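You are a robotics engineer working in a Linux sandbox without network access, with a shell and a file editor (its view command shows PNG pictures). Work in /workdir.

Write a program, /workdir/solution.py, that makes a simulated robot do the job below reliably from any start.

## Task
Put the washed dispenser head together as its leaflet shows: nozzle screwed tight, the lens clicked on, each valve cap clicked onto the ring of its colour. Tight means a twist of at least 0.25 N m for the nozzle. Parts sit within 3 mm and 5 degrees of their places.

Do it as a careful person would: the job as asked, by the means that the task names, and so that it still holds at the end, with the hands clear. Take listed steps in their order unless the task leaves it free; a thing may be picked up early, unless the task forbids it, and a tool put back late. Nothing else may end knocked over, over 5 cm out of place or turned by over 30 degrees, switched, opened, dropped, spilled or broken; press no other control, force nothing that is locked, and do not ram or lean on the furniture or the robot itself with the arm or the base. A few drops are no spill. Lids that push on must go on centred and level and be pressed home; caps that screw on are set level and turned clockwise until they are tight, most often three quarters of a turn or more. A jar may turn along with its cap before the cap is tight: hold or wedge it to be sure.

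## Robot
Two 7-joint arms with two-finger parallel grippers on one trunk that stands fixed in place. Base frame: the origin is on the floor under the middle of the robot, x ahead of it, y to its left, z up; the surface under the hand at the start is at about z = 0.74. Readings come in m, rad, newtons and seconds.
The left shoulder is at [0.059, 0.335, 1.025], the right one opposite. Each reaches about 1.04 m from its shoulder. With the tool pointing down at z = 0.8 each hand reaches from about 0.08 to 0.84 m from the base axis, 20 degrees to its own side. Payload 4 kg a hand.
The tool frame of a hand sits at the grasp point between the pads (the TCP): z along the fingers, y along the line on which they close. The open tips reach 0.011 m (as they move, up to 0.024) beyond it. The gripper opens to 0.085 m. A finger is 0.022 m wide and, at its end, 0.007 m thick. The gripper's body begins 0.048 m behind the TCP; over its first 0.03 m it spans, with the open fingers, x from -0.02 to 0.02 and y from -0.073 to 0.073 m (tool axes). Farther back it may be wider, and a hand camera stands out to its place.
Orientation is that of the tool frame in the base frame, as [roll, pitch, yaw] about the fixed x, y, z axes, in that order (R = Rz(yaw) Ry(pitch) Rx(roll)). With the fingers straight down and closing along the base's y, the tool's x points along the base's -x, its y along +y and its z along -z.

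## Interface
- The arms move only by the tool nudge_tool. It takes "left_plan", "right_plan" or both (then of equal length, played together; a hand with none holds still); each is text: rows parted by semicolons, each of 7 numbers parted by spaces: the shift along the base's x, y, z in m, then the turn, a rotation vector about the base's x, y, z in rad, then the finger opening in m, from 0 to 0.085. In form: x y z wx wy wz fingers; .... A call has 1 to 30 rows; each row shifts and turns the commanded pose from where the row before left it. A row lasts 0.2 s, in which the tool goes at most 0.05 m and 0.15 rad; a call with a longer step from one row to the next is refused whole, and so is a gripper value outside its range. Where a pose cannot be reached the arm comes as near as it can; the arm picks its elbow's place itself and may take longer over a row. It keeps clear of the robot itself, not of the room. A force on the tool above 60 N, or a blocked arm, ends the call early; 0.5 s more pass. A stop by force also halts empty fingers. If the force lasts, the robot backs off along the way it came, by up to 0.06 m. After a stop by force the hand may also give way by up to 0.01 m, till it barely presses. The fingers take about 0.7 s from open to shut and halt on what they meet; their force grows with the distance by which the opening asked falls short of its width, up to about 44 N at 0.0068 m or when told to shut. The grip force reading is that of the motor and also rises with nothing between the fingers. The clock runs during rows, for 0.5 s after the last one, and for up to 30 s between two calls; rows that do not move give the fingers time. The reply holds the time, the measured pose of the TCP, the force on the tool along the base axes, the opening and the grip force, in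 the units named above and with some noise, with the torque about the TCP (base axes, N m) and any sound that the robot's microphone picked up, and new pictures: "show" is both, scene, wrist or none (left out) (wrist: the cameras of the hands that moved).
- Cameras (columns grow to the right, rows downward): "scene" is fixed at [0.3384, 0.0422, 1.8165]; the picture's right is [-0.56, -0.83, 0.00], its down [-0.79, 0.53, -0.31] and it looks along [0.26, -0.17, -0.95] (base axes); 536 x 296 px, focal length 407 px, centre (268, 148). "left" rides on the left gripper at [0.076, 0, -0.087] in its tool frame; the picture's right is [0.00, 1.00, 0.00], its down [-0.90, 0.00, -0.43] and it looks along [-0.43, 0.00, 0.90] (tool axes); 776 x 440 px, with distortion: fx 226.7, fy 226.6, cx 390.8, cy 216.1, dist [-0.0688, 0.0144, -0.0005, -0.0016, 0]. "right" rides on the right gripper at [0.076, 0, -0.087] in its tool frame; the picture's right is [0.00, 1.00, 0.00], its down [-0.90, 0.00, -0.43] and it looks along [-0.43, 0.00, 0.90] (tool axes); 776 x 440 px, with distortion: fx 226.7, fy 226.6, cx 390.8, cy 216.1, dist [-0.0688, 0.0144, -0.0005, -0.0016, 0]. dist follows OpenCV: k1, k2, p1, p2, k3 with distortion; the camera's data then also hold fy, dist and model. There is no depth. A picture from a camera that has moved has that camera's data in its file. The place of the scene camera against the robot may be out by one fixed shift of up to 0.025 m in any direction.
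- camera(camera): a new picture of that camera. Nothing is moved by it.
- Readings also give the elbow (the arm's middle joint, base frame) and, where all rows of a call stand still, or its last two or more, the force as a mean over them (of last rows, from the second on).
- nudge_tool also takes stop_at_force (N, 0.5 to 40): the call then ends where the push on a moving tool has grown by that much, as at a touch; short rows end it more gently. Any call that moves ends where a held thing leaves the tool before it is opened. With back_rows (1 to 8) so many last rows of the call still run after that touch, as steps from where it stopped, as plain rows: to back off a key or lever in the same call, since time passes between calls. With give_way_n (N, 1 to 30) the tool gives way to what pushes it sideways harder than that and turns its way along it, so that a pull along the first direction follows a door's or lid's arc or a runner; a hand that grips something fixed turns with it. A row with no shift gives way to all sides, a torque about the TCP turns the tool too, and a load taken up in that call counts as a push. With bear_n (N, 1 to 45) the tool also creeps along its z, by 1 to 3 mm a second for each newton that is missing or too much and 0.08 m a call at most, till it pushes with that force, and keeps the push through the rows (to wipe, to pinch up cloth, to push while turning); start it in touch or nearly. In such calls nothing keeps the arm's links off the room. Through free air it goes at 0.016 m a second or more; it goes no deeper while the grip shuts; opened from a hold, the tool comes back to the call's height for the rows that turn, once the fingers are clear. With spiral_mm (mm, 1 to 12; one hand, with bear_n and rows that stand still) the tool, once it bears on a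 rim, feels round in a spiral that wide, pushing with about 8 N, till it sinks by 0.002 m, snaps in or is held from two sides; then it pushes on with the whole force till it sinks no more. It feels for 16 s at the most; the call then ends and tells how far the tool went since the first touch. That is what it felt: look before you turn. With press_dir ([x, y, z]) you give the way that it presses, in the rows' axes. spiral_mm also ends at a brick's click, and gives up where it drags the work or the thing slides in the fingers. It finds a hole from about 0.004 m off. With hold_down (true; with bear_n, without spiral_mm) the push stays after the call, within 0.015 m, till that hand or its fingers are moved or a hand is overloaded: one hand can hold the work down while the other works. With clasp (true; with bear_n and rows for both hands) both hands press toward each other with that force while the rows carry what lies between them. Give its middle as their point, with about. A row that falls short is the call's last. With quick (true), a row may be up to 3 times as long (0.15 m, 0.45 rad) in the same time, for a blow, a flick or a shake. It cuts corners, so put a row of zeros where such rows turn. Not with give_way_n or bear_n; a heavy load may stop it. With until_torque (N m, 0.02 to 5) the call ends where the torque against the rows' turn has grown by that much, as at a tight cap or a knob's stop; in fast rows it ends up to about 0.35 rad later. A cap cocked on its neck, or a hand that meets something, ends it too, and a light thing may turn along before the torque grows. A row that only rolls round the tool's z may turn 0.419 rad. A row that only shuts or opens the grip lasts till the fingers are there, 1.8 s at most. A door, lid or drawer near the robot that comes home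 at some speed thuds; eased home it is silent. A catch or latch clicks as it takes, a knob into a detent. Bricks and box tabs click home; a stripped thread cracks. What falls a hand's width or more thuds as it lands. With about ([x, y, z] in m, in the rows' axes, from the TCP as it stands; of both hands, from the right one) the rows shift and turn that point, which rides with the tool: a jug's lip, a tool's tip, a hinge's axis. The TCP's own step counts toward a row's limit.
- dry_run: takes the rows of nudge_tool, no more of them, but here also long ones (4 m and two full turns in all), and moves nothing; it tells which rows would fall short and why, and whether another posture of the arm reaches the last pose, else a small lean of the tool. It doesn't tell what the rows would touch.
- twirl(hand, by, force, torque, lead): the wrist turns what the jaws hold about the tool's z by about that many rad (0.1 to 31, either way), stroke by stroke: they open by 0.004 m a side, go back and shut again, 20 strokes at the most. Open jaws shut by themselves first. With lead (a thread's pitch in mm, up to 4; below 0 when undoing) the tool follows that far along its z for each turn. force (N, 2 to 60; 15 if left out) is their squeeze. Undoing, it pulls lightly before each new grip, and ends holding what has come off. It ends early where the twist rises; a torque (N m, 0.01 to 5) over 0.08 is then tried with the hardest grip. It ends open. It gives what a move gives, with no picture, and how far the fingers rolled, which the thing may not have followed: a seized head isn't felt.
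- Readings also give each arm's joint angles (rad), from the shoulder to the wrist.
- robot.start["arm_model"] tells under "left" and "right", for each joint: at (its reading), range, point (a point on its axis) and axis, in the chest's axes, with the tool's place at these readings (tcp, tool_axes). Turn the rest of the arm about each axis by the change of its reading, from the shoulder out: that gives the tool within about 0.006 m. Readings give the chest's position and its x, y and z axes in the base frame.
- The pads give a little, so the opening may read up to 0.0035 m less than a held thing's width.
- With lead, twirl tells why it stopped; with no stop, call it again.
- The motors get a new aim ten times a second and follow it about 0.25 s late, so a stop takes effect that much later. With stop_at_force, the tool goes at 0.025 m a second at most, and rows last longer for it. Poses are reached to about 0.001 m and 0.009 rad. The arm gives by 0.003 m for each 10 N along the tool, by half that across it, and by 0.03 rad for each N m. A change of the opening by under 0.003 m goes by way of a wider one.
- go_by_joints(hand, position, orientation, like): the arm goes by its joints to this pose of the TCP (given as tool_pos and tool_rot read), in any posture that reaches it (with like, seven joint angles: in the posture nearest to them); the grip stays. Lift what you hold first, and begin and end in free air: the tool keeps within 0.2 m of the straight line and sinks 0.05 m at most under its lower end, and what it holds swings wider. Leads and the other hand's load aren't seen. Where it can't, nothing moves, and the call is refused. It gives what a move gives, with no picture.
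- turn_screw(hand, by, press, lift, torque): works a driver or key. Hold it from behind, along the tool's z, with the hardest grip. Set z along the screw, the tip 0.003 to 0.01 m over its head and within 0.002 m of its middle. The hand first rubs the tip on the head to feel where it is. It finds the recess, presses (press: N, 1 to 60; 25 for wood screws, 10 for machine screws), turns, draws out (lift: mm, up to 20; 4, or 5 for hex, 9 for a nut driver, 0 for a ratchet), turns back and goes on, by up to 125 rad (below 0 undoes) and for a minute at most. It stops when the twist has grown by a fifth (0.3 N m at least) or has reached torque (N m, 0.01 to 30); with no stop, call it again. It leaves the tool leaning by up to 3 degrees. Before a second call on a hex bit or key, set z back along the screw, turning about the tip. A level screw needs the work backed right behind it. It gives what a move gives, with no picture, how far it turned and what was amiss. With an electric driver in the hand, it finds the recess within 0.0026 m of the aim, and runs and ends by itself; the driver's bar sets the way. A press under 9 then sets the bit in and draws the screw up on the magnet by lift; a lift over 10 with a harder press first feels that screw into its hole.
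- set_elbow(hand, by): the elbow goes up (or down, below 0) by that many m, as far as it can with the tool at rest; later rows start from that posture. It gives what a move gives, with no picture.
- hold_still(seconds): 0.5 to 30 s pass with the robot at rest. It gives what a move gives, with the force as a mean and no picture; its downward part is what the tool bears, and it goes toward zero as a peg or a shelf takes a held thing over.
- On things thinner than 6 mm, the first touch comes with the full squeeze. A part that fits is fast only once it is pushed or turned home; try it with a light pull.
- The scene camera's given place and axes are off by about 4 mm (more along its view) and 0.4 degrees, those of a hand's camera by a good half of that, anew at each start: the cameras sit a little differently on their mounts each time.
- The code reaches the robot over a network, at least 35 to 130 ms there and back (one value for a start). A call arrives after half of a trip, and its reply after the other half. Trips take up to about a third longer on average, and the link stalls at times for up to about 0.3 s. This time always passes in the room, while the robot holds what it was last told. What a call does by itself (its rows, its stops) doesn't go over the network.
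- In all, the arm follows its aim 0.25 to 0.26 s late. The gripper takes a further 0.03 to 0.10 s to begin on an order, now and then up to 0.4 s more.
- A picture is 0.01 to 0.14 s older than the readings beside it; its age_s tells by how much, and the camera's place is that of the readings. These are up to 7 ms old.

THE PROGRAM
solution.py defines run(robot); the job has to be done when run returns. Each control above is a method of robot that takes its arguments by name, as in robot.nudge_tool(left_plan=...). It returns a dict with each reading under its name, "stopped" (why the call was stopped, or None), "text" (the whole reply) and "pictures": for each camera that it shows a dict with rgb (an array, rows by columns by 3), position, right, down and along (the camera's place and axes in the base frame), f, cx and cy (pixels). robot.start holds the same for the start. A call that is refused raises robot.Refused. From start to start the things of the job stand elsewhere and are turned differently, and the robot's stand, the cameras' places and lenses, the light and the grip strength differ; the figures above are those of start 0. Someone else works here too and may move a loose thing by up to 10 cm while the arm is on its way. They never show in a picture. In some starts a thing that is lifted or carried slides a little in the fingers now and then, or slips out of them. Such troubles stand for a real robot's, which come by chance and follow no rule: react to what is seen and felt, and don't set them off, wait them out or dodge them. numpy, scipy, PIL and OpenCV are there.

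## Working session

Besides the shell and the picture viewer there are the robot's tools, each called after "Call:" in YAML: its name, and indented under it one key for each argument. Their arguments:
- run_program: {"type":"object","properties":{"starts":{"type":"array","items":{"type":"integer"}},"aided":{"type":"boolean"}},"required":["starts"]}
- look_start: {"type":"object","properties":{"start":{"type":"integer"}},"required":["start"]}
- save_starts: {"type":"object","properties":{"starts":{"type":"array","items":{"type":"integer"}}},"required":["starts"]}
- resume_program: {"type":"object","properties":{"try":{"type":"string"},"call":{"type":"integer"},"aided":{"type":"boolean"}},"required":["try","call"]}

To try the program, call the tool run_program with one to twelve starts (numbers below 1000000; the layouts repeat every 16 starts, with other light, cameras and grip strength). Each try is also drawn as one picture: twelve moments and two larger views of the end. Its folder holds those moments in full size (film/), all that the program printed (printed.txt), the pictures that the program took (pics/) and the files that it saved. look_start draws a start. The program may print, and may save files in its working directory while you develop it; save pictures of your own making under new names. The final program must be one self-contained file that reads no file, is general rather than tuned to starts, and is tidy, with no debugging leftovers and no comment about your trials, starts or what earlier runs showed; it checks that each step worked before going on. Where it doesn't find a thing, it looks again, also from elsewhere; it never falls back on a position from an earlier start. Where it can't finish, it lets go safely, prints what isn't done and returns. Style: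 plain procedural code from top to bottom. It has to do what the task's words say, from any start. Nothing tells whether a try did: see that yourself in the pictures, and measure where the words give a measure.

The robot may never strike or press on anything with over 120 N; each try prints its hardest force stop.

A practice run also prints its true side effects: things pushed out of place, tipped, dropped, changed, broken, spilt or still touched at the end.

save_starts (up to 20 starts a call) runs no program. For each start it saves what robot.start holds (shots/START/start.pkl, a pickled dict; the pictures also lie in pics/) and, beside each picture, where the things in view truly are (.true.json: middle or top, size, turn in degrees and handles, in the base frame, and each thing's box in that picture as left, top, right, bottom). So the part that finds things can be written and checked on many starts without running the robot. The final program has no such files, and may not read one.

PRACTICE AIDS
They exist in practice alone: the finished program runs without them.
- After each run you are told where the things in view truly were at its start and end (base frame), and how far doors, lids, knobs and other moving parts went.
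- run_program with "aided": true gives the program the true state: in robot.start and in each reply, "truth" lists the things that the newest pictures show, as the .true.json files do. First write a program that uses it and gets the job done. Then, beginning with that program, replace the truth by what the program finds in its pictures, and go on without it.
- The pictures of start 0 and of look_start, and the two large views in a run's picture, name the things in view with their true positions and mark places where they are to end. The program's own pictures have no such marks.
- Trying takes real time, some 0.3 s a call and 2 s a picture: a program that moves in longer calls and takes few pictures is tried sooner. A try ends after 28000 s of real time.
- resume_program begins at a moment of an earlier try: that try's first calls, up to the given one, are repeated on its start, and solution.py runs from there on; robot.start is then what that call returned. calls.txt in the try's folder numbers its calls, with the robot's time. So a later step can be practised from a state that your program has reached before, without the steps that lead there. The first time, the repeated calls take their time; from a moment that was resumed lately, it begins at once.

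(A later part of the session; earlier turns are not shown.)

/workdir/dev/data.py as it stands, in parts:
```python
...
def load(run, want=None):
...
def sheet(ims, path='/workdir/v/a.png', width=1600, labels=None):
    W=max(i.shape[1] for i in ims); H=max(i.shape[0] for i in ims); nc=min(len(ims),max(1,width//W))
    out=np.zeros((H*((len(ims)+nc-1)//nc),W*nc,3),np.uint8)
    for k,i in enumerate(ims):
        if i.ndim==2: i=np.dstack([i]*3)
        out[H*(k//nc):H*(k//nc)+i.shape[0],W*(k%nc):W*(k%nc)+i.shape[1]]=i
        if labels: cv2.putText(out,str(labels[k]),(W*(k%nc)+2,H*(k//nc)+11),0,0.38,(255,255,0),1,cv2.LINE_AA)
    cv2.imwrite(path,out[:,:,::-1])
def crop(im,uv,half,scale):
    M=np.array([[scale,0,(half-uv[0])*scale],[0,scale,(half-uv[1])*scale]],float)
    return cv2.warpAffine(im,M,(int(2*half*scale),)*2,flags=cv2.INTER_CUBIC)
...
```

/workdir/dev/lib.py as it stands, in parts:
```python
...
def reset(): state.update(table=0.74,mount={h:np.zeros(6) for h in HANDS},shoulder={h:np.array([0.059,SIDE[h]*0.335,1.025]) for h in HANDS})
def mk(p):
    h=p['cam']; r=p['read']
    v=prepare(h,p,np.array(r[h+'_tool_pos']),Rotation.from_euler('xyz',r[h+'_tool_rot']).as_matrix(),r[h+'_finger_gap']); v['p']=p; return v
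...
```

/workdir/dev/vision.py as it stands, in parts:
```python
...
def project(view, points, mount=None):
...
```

```bash
cd /workdir && cat dev/vision.py && cat dev/lib.py dev/data.py dev/rec.py
```

```text
HEAD_HEIGHT = 0.055
RING_CIRCLE, RING_RADIUS, DISC_RADIUS, POST_CIRCLE = 0.054, 0.0204, 0.076, 0.061
RING_ANGLE = {"orange": -0.25 * np.pi, "blue": 0.25 * np.pi, "yellow": 0.75 * np.pi, "red": -0.75 * np.pi}
HUE = {"red": 183.0, "orange": 228.0, "yellow": 257.0, "green": 325.0, "blue": 40.0}


def project(view, points, mount=None):
    mount = state["mount"][view["hand"]] if mount is None else mount
    local = ((points - view["position"]) @ view["axes"].T - mount[:3]) @ Rotation.from_rotvec(mount[3:]).as_matrix()
    depth = np.maximum(local[..., 2], 0.01)
    x, y = np.clip(local[..., 0] / depth, -3, 3), np.clip(local[..., 1] / depth, -3, 3)
    k1, k2, p1, p2, k3 = view["dist"]
    r2 = x * x + y * y
    radial = 1 + r2 * (k1 + r2 * (k2 + r2 * k3))
    return np.stack([view["f"] * (x * radial + 2 * p1 * x * y + p2 * (r2 + 2 * x * x)) + view["cx"],
                     view["fy"] * (y * radial + p1 * (r2 + 2 * y * y) + 2 * p2 * x * y) + view["cy"]], -1)


def sample(image, pixels):
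    flat = pixels.reshape(-1, pixels.shape[-2], 2).astype(np.float32)
    return cv2.remap(image, flat, None, cv2.INTER_LINEAR).reshape(pixels.shape[:-1] + image.shape[2:])


def finger_boxes(opening):
    """Corners of boxes round the pads and links of both fingers, in the tool frame."""
    half, tip = opening / 2, tip_reach(opening)
    boxes = []
    for side in (-1, 1):
        for width, inner, outer, low, high in ((0.0115, 0.0, 0.008, 0.0, 0.012), (0.0115, 0.0, 0.014, 0.012, 0.038),
                                               (0.020, 0.002, 0.034, 0.038, 0.075)):
            boxes.append([[x, side * (half + y), tip - z] for x in (-width, width) for y in (inner, outer) for z in (low, high)])
    return np.array(boxes)


def prepare(hand, picture, tool_position, tool_axes, opening):
    view = {key: picture[key] for key in ("f", "cx", "cy")}
    view.update(hand=hand, position=np.array(picture["position"], float), fy=picture.get("fy", picture["f"]),
                dist=picture.get("dist", np.zeros(5)))
    left, _, right = np.linalg.svd(np.array([picture[key] for key in ("right", "down", "along")], float))
    view["axes"] = left @ right
    red, green, blue = cv2.split(np.log(cv2.GaussianBlur(picture["rgb"].astype(np.float32), (0, 0), 0.7) + 10.0))
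    view["tone"] = np.dstack([(red + green + blue) / 3, green - red, blue - green])

    clear = np.zeros(red.shape, np.uint8)
    clear[2:int(view["cy"] + 0.55 * view["fy"]), 2:-2] = 1
    for box in finger_boxes(opening):
        corners = project(view, tool_position + box @ tool_axes.T)
        cv2.fillConvexPoly(clear, cv2.convexHull(np.round(corners).astype(np.int32)), 0)
    view["clear"] = cv2.erode(clear, np.ones((5, 5), np.uint8)).astype(np.float32)

    cool = view["tone"][(clear > 0) & (view["tone"][..., 1] > 0.03) & (view["tone"][..., 2] > -0.03)]
    view["table_tone"] = np.median(cool, axis=0) if len(cool) > 500 else np.median(view["tone"][clear > 0], axis=0)

    dx = cv2.Sobel(view["tone"], cv2.CV_32F, 1, 0) / 8
    dy = cv2.Sobel(view["tone"], cv2.CV_32F, 0, 1) / 8
    xx, yy, xy = (dx * dx).sum(2), (dy * dy).sum(2), (dx * dy).sum(2)
    norm = cv2.dilate(xx + yy, np.ones((3, 3), np.uint8)) + 0.02 ** 2
    view["edges"] = np.dstack([xx - yy, 2 * xy]) / norm[..., None] * view["clear"][..., None]
    return view


def grid(low, high, step):
    xs, ys = np.arange(low[0], high[0], step), np.arange(low[1], high[1], step)
    return np.stack([*np.meshgrid(xs, ys, indexing="ij"), np.zeros((len(xs), len(ys)))], -1)


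def view_weight(view, points):
    ray = view["position"] - points
    return (np.maximum(ray[..., 2], 0) ** 2 / (ray ** 2).sum(-1) ** 2).astype(np.float32)


def colour_match(chroma, colour):
    """How well (0 to 1) a chroma, taken against the table's, shows a paint colour."""
    miss = (np.degrees(np.arctan2(chroma[..., 1], chroma[..., 0])) - HUE[colour] + 180) % 360 - 180
    strength = np.linalg.norm(chroma, axis=-1) / (0.25 if colour == "blue" else 0.6)
    return np.exp(-(miss / (35 if colour in ("blue", "green") else 20)) ** 2) * np.clip(2 * strength - 1, 0, 1)


def fused_map(views, points, measure):
    total, weight = 0.0, 1.0
    for view in views:
        pixels = project(view, points)
        share = view_weight(view, points) * sample(view["clear"], pixels)
        total, weight = total + measure(view, pixels) * share[..., None], weight + share
    return total / weight[..., None]


def ring_place(head, colour):
    return head[:3] + RING_CIRCLE * heading(head[3] + RING_ANGLE[colour])


def find_head(views):
    step = 0.002
    cells = grid((0.25, -0.5), (0.9, 0.5), step) + (state["table"] + HEAD_HEIGHT) * UP
    paint = fused_map(views, cells, lambda view, pixels: np.dstack(
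        [colour_match((sample(view["tone"], pixels) - view["table_tone"])[..., 1:], colour) for colour in RING_ANGLE]))
    radius = np.hypot(*np.mgrid[-10:11, -10:11]) * step
    band = (radius > 0.012) & (radius < 0.020)
    rings = cv2.filter2D(paint.astype(np.float32), -1, band / band.sum())
    best = (0.0, None)
    for turn in np.radians(np.arange(0, 360, 3)):
        fit = sum(np.roll(rings[..., k], -np.round(RING_CIRCLE * heading(turn + angle)[:2] / step).astype(int), (0, 1))
                  for k, angle in enumerate(RING_ANGLE.values())) / 4
        if fit.max() > best[0]:
            best = (fit.max(), np.r_[cells.reshape(-1, 3)[fit.argmax()], unwind(turn, 0)])
    state['head_score'] = best[0]
    return best[1] if best[0] > 0.25 else None


def calibrate(views, head):
    """Fits the head's pose and the error of each hand camera's mounting to the rims of the rings."""
    angles = np.arange(48) * 2 * np.pi / 48
    outward = np.tile(np.stack([np.cos(angles), np.sin(angles), 0 * angles], -1), (4, 1))
    tangent = np.cross(UP, outward)

    def rims(guess):
        return np.repeat([ring_place(guess, colour) for colour in RING_ANGLE], 48, axis=0) + guess[4] * outward

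    def mount(guess, view):
        return guess[5:].reshape(2, 6)[HANDS.index(view["hand"])]

    def misses(guess, seen):
        result = [(guess[5:] / np.tile([0.01] * 3 + [0.02] * 3, 2)), [(guess[2] - head[2]) / 0.005]]
        for view, (pixels, normals, good) in zip(views, seen):
            result.append(((project(view, rims(guess), mount(guess, view)) - pixels) * normals).sum(1)[good])
        return np.concatenate(result)

    guess = np.r_[head, RING_RADIUS, np.zeros(12)]
    for span in (0.006, 0.005, 0.003, 0.002, 0.0015):
        seen = []
        for view in views:
            offsets = np.arange(-span, span, 0.0001)
            pixels = project(view, rims(guess)[:, None] + offsets[:, None] * outward[:, None], mount(guess, view))
            chroma = np.linalg.norm((sample(view["tone"], pixels) - view["table_tone"])[..., 1:] + view["table_tone"][1:], axis=-1)
            peak = ndimage.gaussian_filter1d(chroma, 5, axis=1, order=1).argmin(1)
            found = pixels[np.arange(len(peak)), peak]
            along = project(view, rims(guess) + 1e-4 * tangent, mount(guess, view)) - project(view, rims(guess), mount(guess, view))
            normals = along[:, ::-1] * [1, -1] / np.linalg.norm(along, axis=1, keepdims=True)
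            good = (peak > 2) & (peak < len(offsets) - 3) & (sample(view["clear"], pixels).min(1) > 0.5)
            seen.append((found, normals, good))
        fit = least_squares(misses, guess, args=(seen,), loss="cauchy", f_scale=span * 200, x_scale=0.001)
        guess = fit.x
    for k, hand in enumerate(HANDS):
        state["mount"][hand] = guess[5:].reshape(2, 6)[k]
    state['ring_r'] = guess[4]
    return guess[:4], np.median(np.abs(fit.fun))
import sys, time
for _f in ['motion.py','vision.py','parts.py']:
    try: _s=open('/workdir/dev/'+_f).read()
    except FileNotFoundError: continue
    exec(compile(_s,_f,'exec'))
from data import *
np.set_printoptions(precision=2,suppress=True,linewidth=170)
def reset(): state.update(table=0.74,mount={h:np.zeros(6) for h in HANDS},shoulder={h:np.array([0.059,SIDE[h]*0.335,1.025]) for h in HANDS})
def mk(p):
    h=p['cam']; r=p['read']
    v=prepare(h,p,np.array(r[h+'_tool_pos']),Rotation.from_euler('xyz',r[h+'_tool_rot']).as_matrix(),r[h+'_finger_gap']); v['p']=p; return v
reset()
import pickle, cv2, numpy as np, glob
def load(run, want=None):
    out=[]
    with open(f'/workdir/runs/{run}/pics.rec','rb') as f:
        while True:
            try: q=pickle.load(f)
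            except EOFError: break
            q['i']=len(out); q['run']=run
            if want is None or want(q): q['rgb']=cv2.imdecode(q.pop('png'),cv2.IMREAD_COLOR)
            out.append(q)
    return [q for q in out if 'rgb' in q]
def sheet(ims, path='/workdir/v/a.png', width=1600, labels=None):
    W=max(i.shape[1] for i in ims); H=max(i.shape[0] for i in ims); nc=min(len(ims),max(1,width//W))
    out=np.zeros((H*((len(ims)+nc-1)//nc),W*nc,3),np.uint8)
    for k,i in enumerate(ims):
        if i.ndim==2: i=np.dstack([i]*3)
        out[H*(k//nc):H*(k//nc)+i.shape[0],W*(k%nc):W*(k%nc)+i.shape[1]]=i
        if labels: cv2.putText(out,str(labels[k]),(W*(k%nc)+2,H*(k//nc)+11),0,0.38,(255,255,0),1,cv2.LINE_AA)
    cv2.imwrite(path,out[:,:,::-1])
def crop(im,uv,half,scale):
    M=np.array([[scale,0,(half-uv[0])*scale],[0,scale,(half-uv[1])*scale]],float)
    return cv2.warpAffine(im,M,(int(2*half*scale),)*2,flags=cv2.INTER_CUBIC)
def gamma(im,g=0.6): return (255*(im/255.)**g).astype(np.uint8)

import pickle as _pickle, time as _time
_REC = []
class _Recorder:
    def __init__(self, robot):
        self.__dict__['r'] = robot
        self.keep('start', robot.start)
    def keep(self, name, r):
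        for cam, p in (r.get('pictures') or {}).items():
            q = dict(p); q['png'] = cv2.imencode('.png', q.pop('rgb'), [cv2.IMWRITE_PNG_COMPRESSION, 1])[1]
            src = r if 't' in r else state.get('reply', {})
            q.update(cam=cam, tag=state.get('tag'), truth=r.get('truth'), read={k: v for k, v in src.items() if k not in ('pictures', 'truth', 'text', 'arm_model')})
            with open('pics.rec', 'ab') as f: _pickle.dump(q, f)
    def __getattr__(self, name):
        a = getattr(self.r, name)
        if name in ('start', 'Refused'): return a
        def f(**kw):
            r = a(**kw); self.keep(name, r)
            if r.get('truth'): state['truth'] = r['truth']
            return r
        return f
```

```bash
cd /workdir && cat solution.py
```

```text
import cv2
import numpy as np
from scipy import ndimage
from scipy.optimize import least_squares
from scipy.spatial.transform import Rotation

HANDS = ("left", "right")
SIDE = {"left": 1.0, "right": -1.0}
UP = np.array([0.0, 0.0, 1.0])
CAMERA_ON_TOOL = np.array([0.076, 0.0, -0.087])
WRIST_TO_TCP = 0.3095
REACH = 0.715
state = {}

def heading(angle):
    return np.array([np.cos(angle), np.sin(angle), 0.0])

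def attitude(yaw, lean=0.0):
    return Rotation.from_euler("yz", [-lean, yaw]).as_matrix() @ np.diag([-1.0, 1.0, -1.0])

def tip_reach(opening):
    return np.sqrt(0.0575 ** 2 - (0.037 - (0.0854 - opening) / 2) ** 2) - 0.0334

def reading(hand, name):
    return np.array(state["reply"][f"{hand}_{name}"], float)

def tool_pose(hand):
    return reading(hand, "tool_pos"), Rotation.from_euler("xyz", reading(hand, "tool_rot")).as_matrix()

def bearing(hand, point):
    offset = point - state["shoulder"][hand]
    return np.arctan2(offset[1], offset[0])

def unwind(angle, near):
    return near + (angle - near + np.pi) % (2 * np.pi) - np.pi

def tool_angles(hand):
    position, axes = tool_pose(hand)
    rough = bearing(hand, position) + SIDE[hand] * (2.8 - reading(hand, "joint angles")[6])
    yaw = unwind(np.arctan2(-axes[0, 1], axes[1, 1]), rough)
    return yaw, np.arctan2(axes[:, 2] @ heading(yaw), -axes[2, 2])

def wrist_yaw(hand, position, yaw):
    middle = bearing(hand, position) + SIDE[hand] * 2.8
    yaw = unwind(yaw, middle)
    return yaw, abs(yaw - middle)

def reachable(hand, position, yaw, lean=0.0):
    wrist = position - WRIST_TO_TCP * attitude(yaw, lean)[:, 2]
    return 0.3 < np.linalg.norm(wrist - state["shoulder"][hand]) < REACH and wrist_yaw(hand, wrist, yaw)[1] < 2.55

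def play(hand, steps, **options):
    rows = [" ".join(f"{v:.5f}" for v in (*step, state["opening"][hand])) for step in steps]
    while rows:
        last = len(rows) <= 30
        state["reply"] = state["robot"].nudge_tool(**{hand + "_plan": "; ".join(rows[:30])}, **{k: v for k, v in options.items() if last or k != "show"})
        rows = rows[30:]
        if state["reply"]["stopped"] or "out of reach" in state["reply"]["text"]:
            return False
    return True

def steps_through(hand, poses, stride=0.045):
    position, axes = tool_pose(hand)
    angles = np.array(tool_angles(hand))
    steps = []
    for goal, *goal_angles in poses:
        shift, turn = goal - position, np.array(goal_angles) - angles
        count = int(max(1, np.ceil(np.linalg.norm(shift) / stride), np.ceil(np.linalg.norm(turn) / 0.125)))
        for i in range(1, count + 1):
            following = attitude(*(angles + turn * i / count))
            steps.append([*(shift / count), *Rotation.from_matrix(following @ axes.T).as_rotvec()])
            axes = following
        position, angles = goal, np.array(goal_angles)
    return steps

import pickle as _pickle, time as _time
_REC = []
class _Recorder:
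    def __init__(self, robot):
        self.__dict__['r'] = robot
        self.keep('start', robot.start)
    def keep(self, name, r):
        for cam, p in (r.get('pictures') or {}).items():
            q = dict(p); q['png'] = cv2.imencode('.png', q.pop('rgb'), [cv2.IMWRITE_PNG_COMPRESSION, 1])[1]
            src = r if 't' in r else state.get('reply', {})
            q.update(cam=cam, tag=state.get('tag'), truth=r.get('truth'), read={k: v for k, v in src.items() if k not in ('pictures', 'truth', 'text', 'arm_model')})
            with open('pics.rec', 'ab') as f: _pickle.dump(q, f)
    def __getattr__(self, name):
        a = getattr(self.r, name)
        if name in ('start', 'Refused'): return a
        def f(**kw):
            r = a(**kw); self.keep(name, r)
            if r.get('truth'): state['truth'] = r['truth']
            return r
        return f
GR={'valve sleeve':(0.02,0.017),'valve piston':(0.017,0.023),'nozzle gasket':(0.052,-0.008),'diffuser':(0.03,0.004),'nozzle':(0.052,0.014),'pilot lens':(0.018,0.002)}
def go(h,poses,tag=None,still=0):
    state['tag']=tag
    ok=play(h,steps_through(h,poses)+[[0]*6]*(still+(tag is not None)),**({'show':'wrist'} if tag else {}))
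    if not ok: print('!!',tag,[l[:150] for l in state['reply']['text'].split('\n') if 'reach' in l or 'stopped' in l])
    return ok
def fingers(h,g):
    state['opening'][h]=g; play(h,[[0]*6])
def park(h):
    p=tool_pose(h)[0]; y,l=tool_angles(h); q=np.array([0.30,SIDE[h]*0.52,1.02])
    go(h,[(np.array([p[0],p[1],max(p[2],0.93)]),y,l),(q,wrist_yaw(h,q,SIDE[h]*1.6)[0],0)])
def run(robot):
    rng=np.random.default_rng(int(robot.start['left_tool_pos'][0]*1e4))
    state.update(robot=_Recorder(robot),reply=robot.start,opening={'left':0.085,'right':0.085},shoulder={h:np.array([0.059,SIDE[h]*0.335,1.025]) for h in HANDS})
    things=robot.start['truth']
    for h in HANDS: park(h)
    p=robot.start['pictures']
    for h in HANDS:
        s=SIDE[h]
        for x,y,yaw in [(0.40,0.42,0.6),(0.64,0.40,0.6),(0.64,0.12,0.0),(0.40,0.12,0.0)]:
            yaw*=s; go(h,[(np.array([x,s*y,1.05])-attitude(yaw)@CAMERA_ON_TOOL,yaw,0)],'survey')
        C=np.array([0.57,0.0,0.795])
        for yaw,lean,back in [(0.0,0.3,0.10),(1.3,0,0.03),(2.6,0.0,0.03),(3.9,0,0.03)]:
            yaw*=s; go(h,[(C-back*heading(yaw)+0.19*UP-attitude(yaw,lean)@CAMERA_ON_TOOL,yaw,lean)],'head')
        done=0
        for t in things:
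            c=np.array(t['centre'])
            if (c[1]>0.0)!=(h=='left'): continue
            n=t['name']; w,zt=GR.get(n,(0.028,0.006))
            ys=[wrist_yaw(h,c,y)[0] for y in rng.uniform(0,6.28,40)]
            ys=[y for y in ys if reachable(h,np.r_[c[:2],0.87]+0.076*heading(y),y) and reachable(h,np.r_[c[:2],0.87],y) and c[0]+0.076*np.cos(y)<0.76]
            if not ys: continue
            y0=tool_angles(h)[0]; yaw=min(ys[:5],key=lambda y:abs(y-y0))
            state['opening'][h]=0.085
            go(h,[(np.r_[c[:2],0.87]+0.076*heading(yaw),yaw,0)],'A '+n)
            state['opening'][h]=w+0.016
            go(h,[(np.r_[c[:2],0.85],yaw,0)],'B '+n)
            t=min([u for u in state['truth'] if u['name']==n],key=lambda u:np.linalg.norm(u['centre']-c)); c=np.array(t['centre'])
            others=[np.linalg.norm((u['centre']-c)[:2]) for u in things]; 
            if t['tilt']>5 or sorted(others)[1]<0.055 or np.linalg.norm((c-C)[:2])<0.17 or (abs(c[0]-0.59)<0.07 and c[1]>0.08) or n=='nozzle gasket': continue
            z=t['foot_top_z'][0]+zt+tip_reach(w)
            go(h,[(np.r_[c[:2],z+0.03],yaw,0)]); go(h,[(np.r_[c[:2],z],yaw,0)],'C '+n)
            fingers(h,0)
            def rel():
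                u=min([u for u in state['truth'] if u['name']==n],key=lambda u:np.linalg.norm(u['centre']-tool_pose(h)[0])); p,R=tool_pose(h)
                return np.r_[(R.T@(u['centre']-p)*1000),u['tilt']]
            r0=rel()
            go(h,[(np.r_[c[:2],z+0.09],yaw,0)],'H '+n); r1=rel()
            q=np.array([0.42,s*0.15,z+0.09]); go(h,[(q,yaw,0)]); go(h,[(np.r_[c[:2],z+0.09],yaw,0)],'H2 '+n); r2=rel()
            print(n,'t=%.0f'%state['reply']['t'],(r1-r0).round(),(r2-r0).round(),'gap %.1f'%(1000*reading(h,'finger_gap')))
            if reading(h,'finger_gap')>0.005:
                if rng.random()<0.5:
                    go(h,[(np.r_[c[:2],z+0.02],yaw,0)]); play(h,[[0,0,-0.0025,0,0,0]]*9,stop_at_force=2)
                else: go(h,[(np.r_[c[:2],z+0.06],yaw,0.5)])
            fingers(h,w+0.016); p=tool_pose(h)[0]; go(h,[(np.r_[p[:2],0.88],yaw,0)])
        state['opening'][h]=0.085
        park(h)
    for h in HANDS:
        s=SIDE[h]
        for x,y,yaw in [(0.40,0.42,0.6),(0.64,0.40,0.6),(0.64,0.12,0.0),(0.40,0.12,0.0)]:
            yaw*=s; go(h,[(np.array([x,s*y,1.05])-attitude(yaw)@CAMERA_ON_TOOL,yaw,0)],'survey2')
        for t in list(state['truth']):
            c=np.array(t['centre']); n=t['name']
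            if (c[1]>0.0)!=(h=='left') or t['tilt']<5 or c[2]<0.7: continue
            ys=[wrist_yaw(h,c,y)[0] for y in rng.uniform(0,6.28,40)]
            ys=[y for y in ys if reachable(h,np.r_[c[:2],0.87]+0.076*heading(y),y) and reachable(h,np.r_[c[:2],0.87],y) and c[0]+0.076*np.cos(y)<0.76]
            if not ys: continue
            y0=tool_angles(h)[0]; yaw=min(ys[:5],key=lambda y:abs(y-y0))
            go(h,[(np.r_[c[:2],0.87]+0.076*heading(yaw),yaw,0)],'A2 '+n)
            go(h,[(np.r_[c[:2],0.85],yaw,0)],'B2 '+n)
        park(h)
```

View /workdir/start0/pics/000_scene.png

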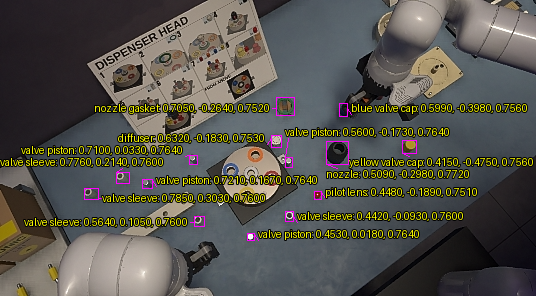

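```bash
cd /workdir/dev && cat t4.py && python -c "
from lib import *
ps=load('009_start1',lambda q:q['tag'] in ('survey',))
sheet([p['rgb'] for p in ps],labels=[(p['i'],p['cam']) for p in ps])
for t in ps[0]['truth']: print(t)
" | cut -c1-330
```

```text
from lib import *
for run in ['009_start0','009_start1','009_start2','009_start11']:
    reset(); t0=time.time()
    V=[mk(p) for p in load(run,lambda q:q['tag']=='survey')]; t1=time.time()
    head=find_head(V); print(run,head*1000,state['head_score'],t1-t0,time.time()-t1)
    H=[mk(p) for p in load(run,lambda q:q['tag']=='head')]; t1=time.time()
    head,res=calibrate(H,head); print('   ',head*1000,res,state['ring_r']*1000,state['mount']['left']*1000,state['mount']['right']*1000,time.time()-t1)
    pickle.dump((head,state['mount']),open(f'/workdir/runs/{run}/cal.pkl','wb'))
    for sub in ([0,1,2,3],[4,5,6,7]):
        h2,res=calibrate([H[i] for i in sub],head); print('      one hand',(h2-head)*1000,res)
im=V[0]['p']['rgb']*(0.5+0.5*V[0]['clear'][...,None])
C=[mk(p) for p in load(run,lambda q:q['tag']=='C valve piston')][0]
sheet([im.astype(np.uint8)[150:],(gamma(C['p']['rgb'],0.4)*(0.6+0.4*C['clear'][...,None])).astype(np.uint8)[150:]])
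{'name': 'valve sleeve', 'centre': [0.404, 0.213, 0.76], 'size': [0.02, 0.02, 0.04], 'yaw': 88.0, 'tilt': 0, 'foot_top_z': [0.74, 0.78]}
{'name': 'valve piston', 'centre': [0.384, 0.052, 0.764], 'size': [0.017, 0.017, 0.048], 'yaw': 122.0, 'tilt': 0, 'foot_top_z': [0.74, 0.788]}
{'name': 'valve sleeve', 'centre': [0.662, 0.16, 0.76], 'size': [0.02, 0.02, 0.04], 'yaw': -49.0, 'tilt': 0, 'foot_top_z': [0.74, 0.78]}
{'name': 'valve piston', 'centre': [0.33, 0.115, 0.764], 'size': [0.017, 0.017, 0.048], 'yaw': 23.0, 'tilt': 0, 'foot_top_z': [0.74, 0.788]}
{'name': 'valve sleeve', 'centre': [0.715, 0.325, 0.76], 'size': [0.02, 0.02, 0.04], 'yaw': -149.0, 'tilt': 0, 'foot_top_z': [0.74, 0.78]}
{'name': 'valve piston', 'centre': [0.552, 0.294, 0.764], 'size': [0.017, 0.017, 0.048], 'yaw': -32.0, 'tilt': 0, 'foot_top_z': [0.74, 0.788]}
{'name': 'valve sleeve', 'centre': [0.714, 0.056, 0.76], 'size': [0.02, 0.02, 0.04], 'yaw': -90.0, 'tilt': 0, 'foot_top_z': [0.74, 0.78]}
{'name': 'valve piston', 'centre': [0.412, 0.132, 0.764], 'size': [0.017, 0.017, 0.048], 'yaw': -51.0, 'tilt': 0, 'foot_top_z': [0.74, 0.788]}
{'name': 'nozzle gasket', 'centre': [0.571, -0.166, 0.752], 'size': [0.052, 0.052, 0.005], 'yaw': 100.0, 'tilt': 0, 'foot_top_z': [0.75, 0.755]}
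{'name': 'diffuser', 'centre': [0.425, -0.019, 0.753], 'size': [0.03, 0.03, 0.027], 'yaw': -131.0, 'tilt': 0, 'foot_top_z': [0.74, 0.767]}
{'name': 'yellow valve cap', 'centre': [0.402, -0.242, 0.756], 'size': [0.028, 0.028, 0.032], 'yaw': 121.0, 'tilt': 0, 'foot_top_z': [0.74, 0.772]}
{'name': 'blue valve cap', 'centre': [0.435, -0.182, 0.756], 'size': [0.028, 0.028, 0.032], 'yaw': 146.0, 'tilt': 0, 'foot_top_z': [0.74, 0.772]}
{'name': 'orange valve cap', 'centre': [0.721, -0.07, 0.756], 'size': [0.028, 0.028, 0.032], 'yaw': 29.0, 'tilt': 0, 'foot_top_z': [0.74, 0.772]}
{'name': 'red valve cap', 'centre': [0.53, -0.394, 0.756], 'size': [0.028, 0.028, 0.032], 'yaw': 143.0, 'tilt': 0, 'foot_top_z': [0.74, 0.772]}
{'name': 'nozzle', 'centre': [0.705, -0.211, 0.772], 'size': [0.052, 0.052, 0.064], 'yaw': 100.0, 'tilt': 0, 'foot_top_z': [0.74, 0.804]}
{'name': 'pilot lens', 'centre': [0.649, -0.262, 0.751], 'size': [0.018, 0.018, 0.022], 'yaw': 100.0, 'tilt': 0, 'foot_top_z': [0.74, 0.762]}
```

View /workdir/v/a.png

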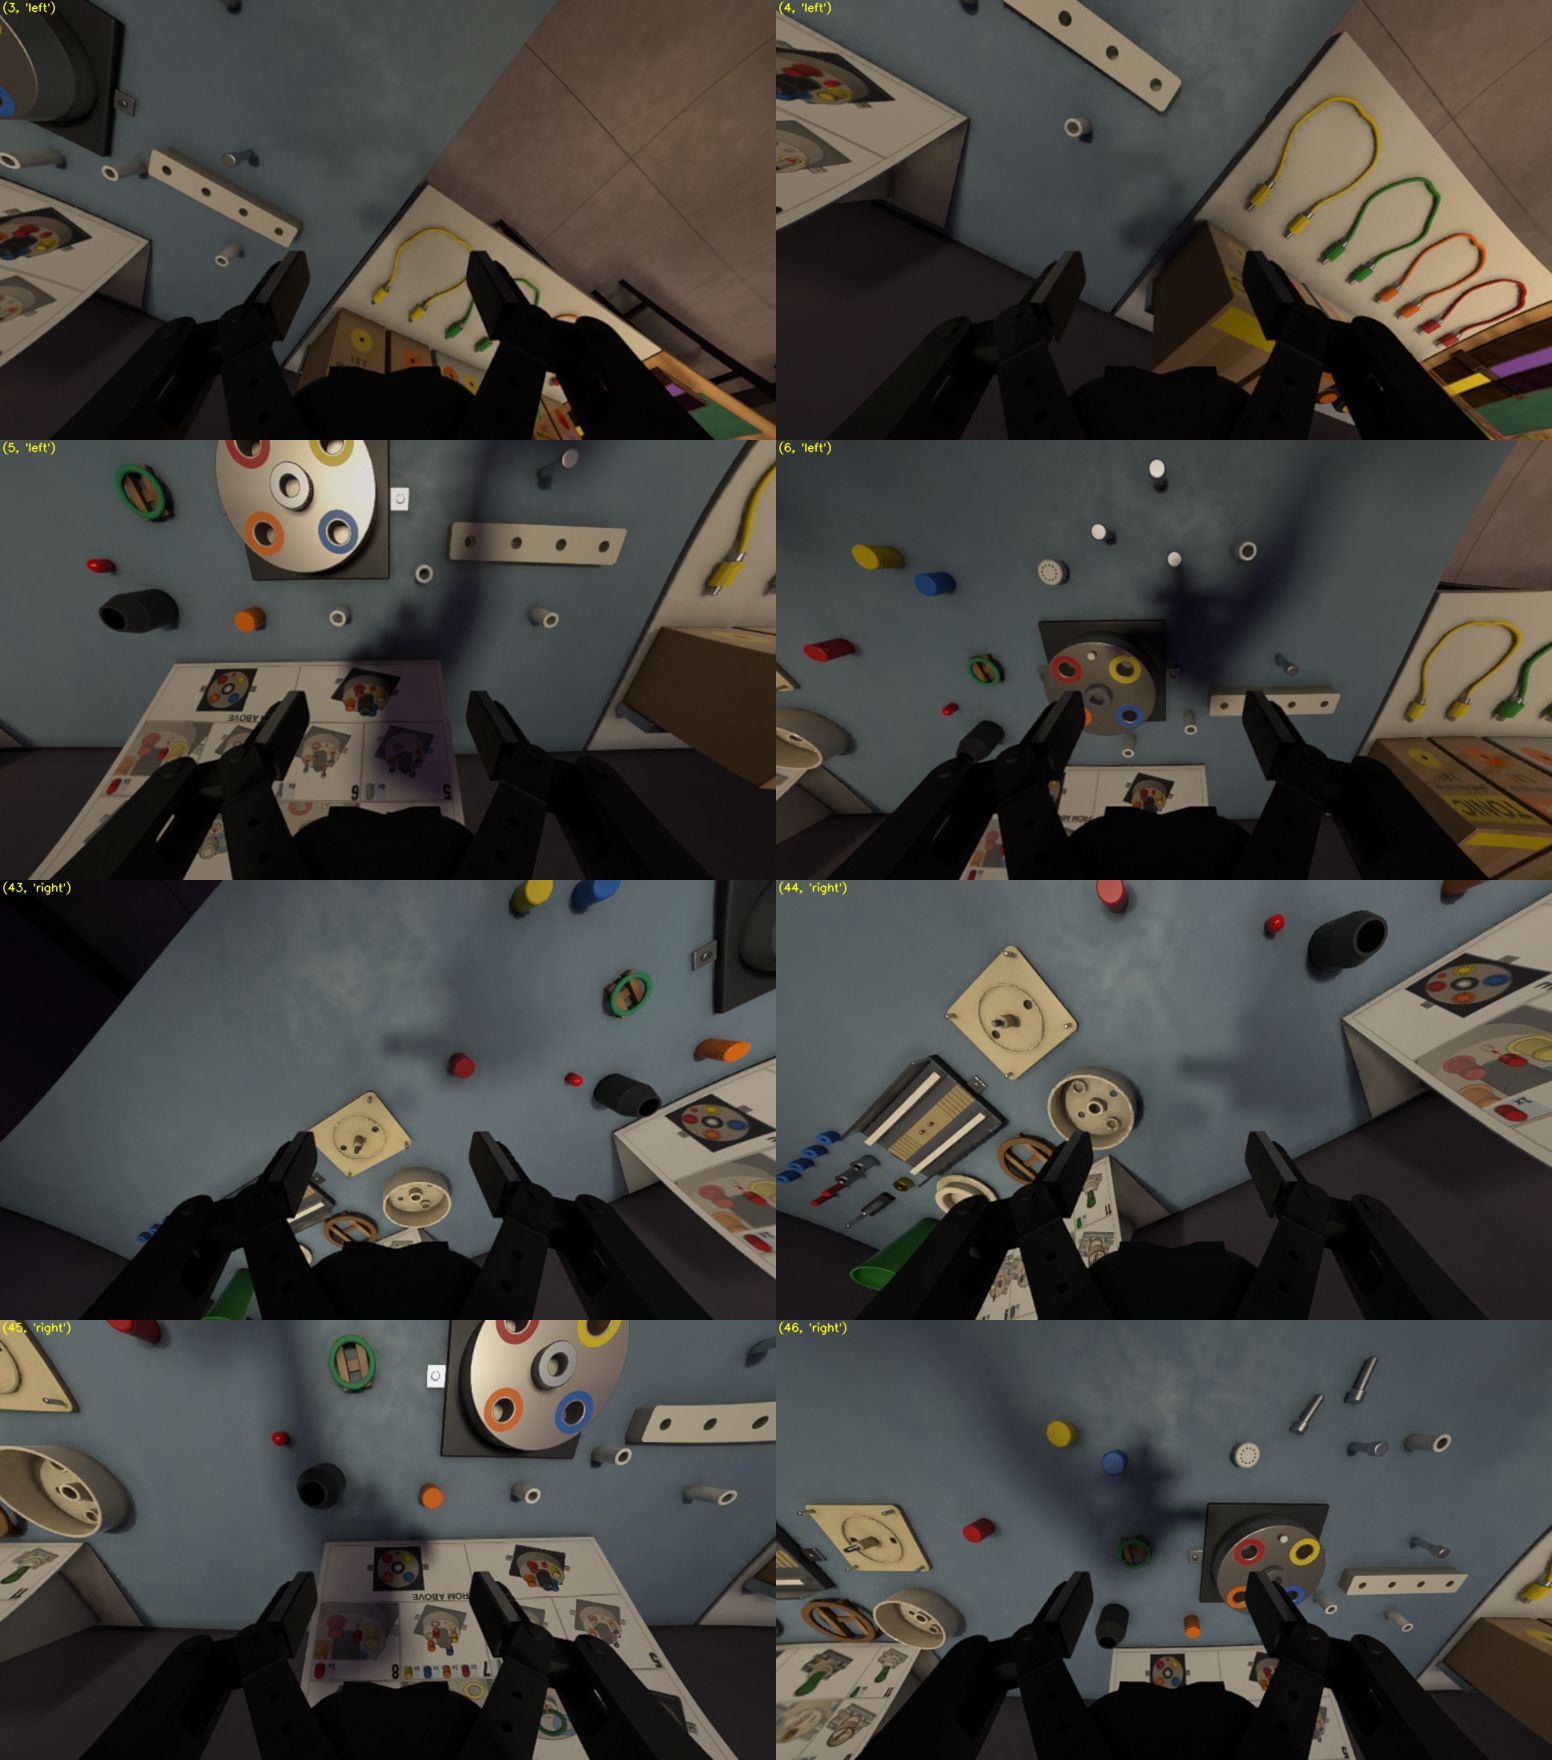

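```bash
cd /workdir/dev && python -c "
from lib import *
ims=[]
for run in ['009_start0','009_start2']:
    reset()
    head,m=pickle.load(open(f'/workdir/runs/{run}/cal.pkl','rb'))
    for p in load(run,lambda q:q['tag']=='head'):
        v=mk(p); uv=project(v,head[None,:3])[0]
        ims.append(crop(p['rgb'],uv,133,1.5))
sheet(ims)
"
```

```text
(no output)
```

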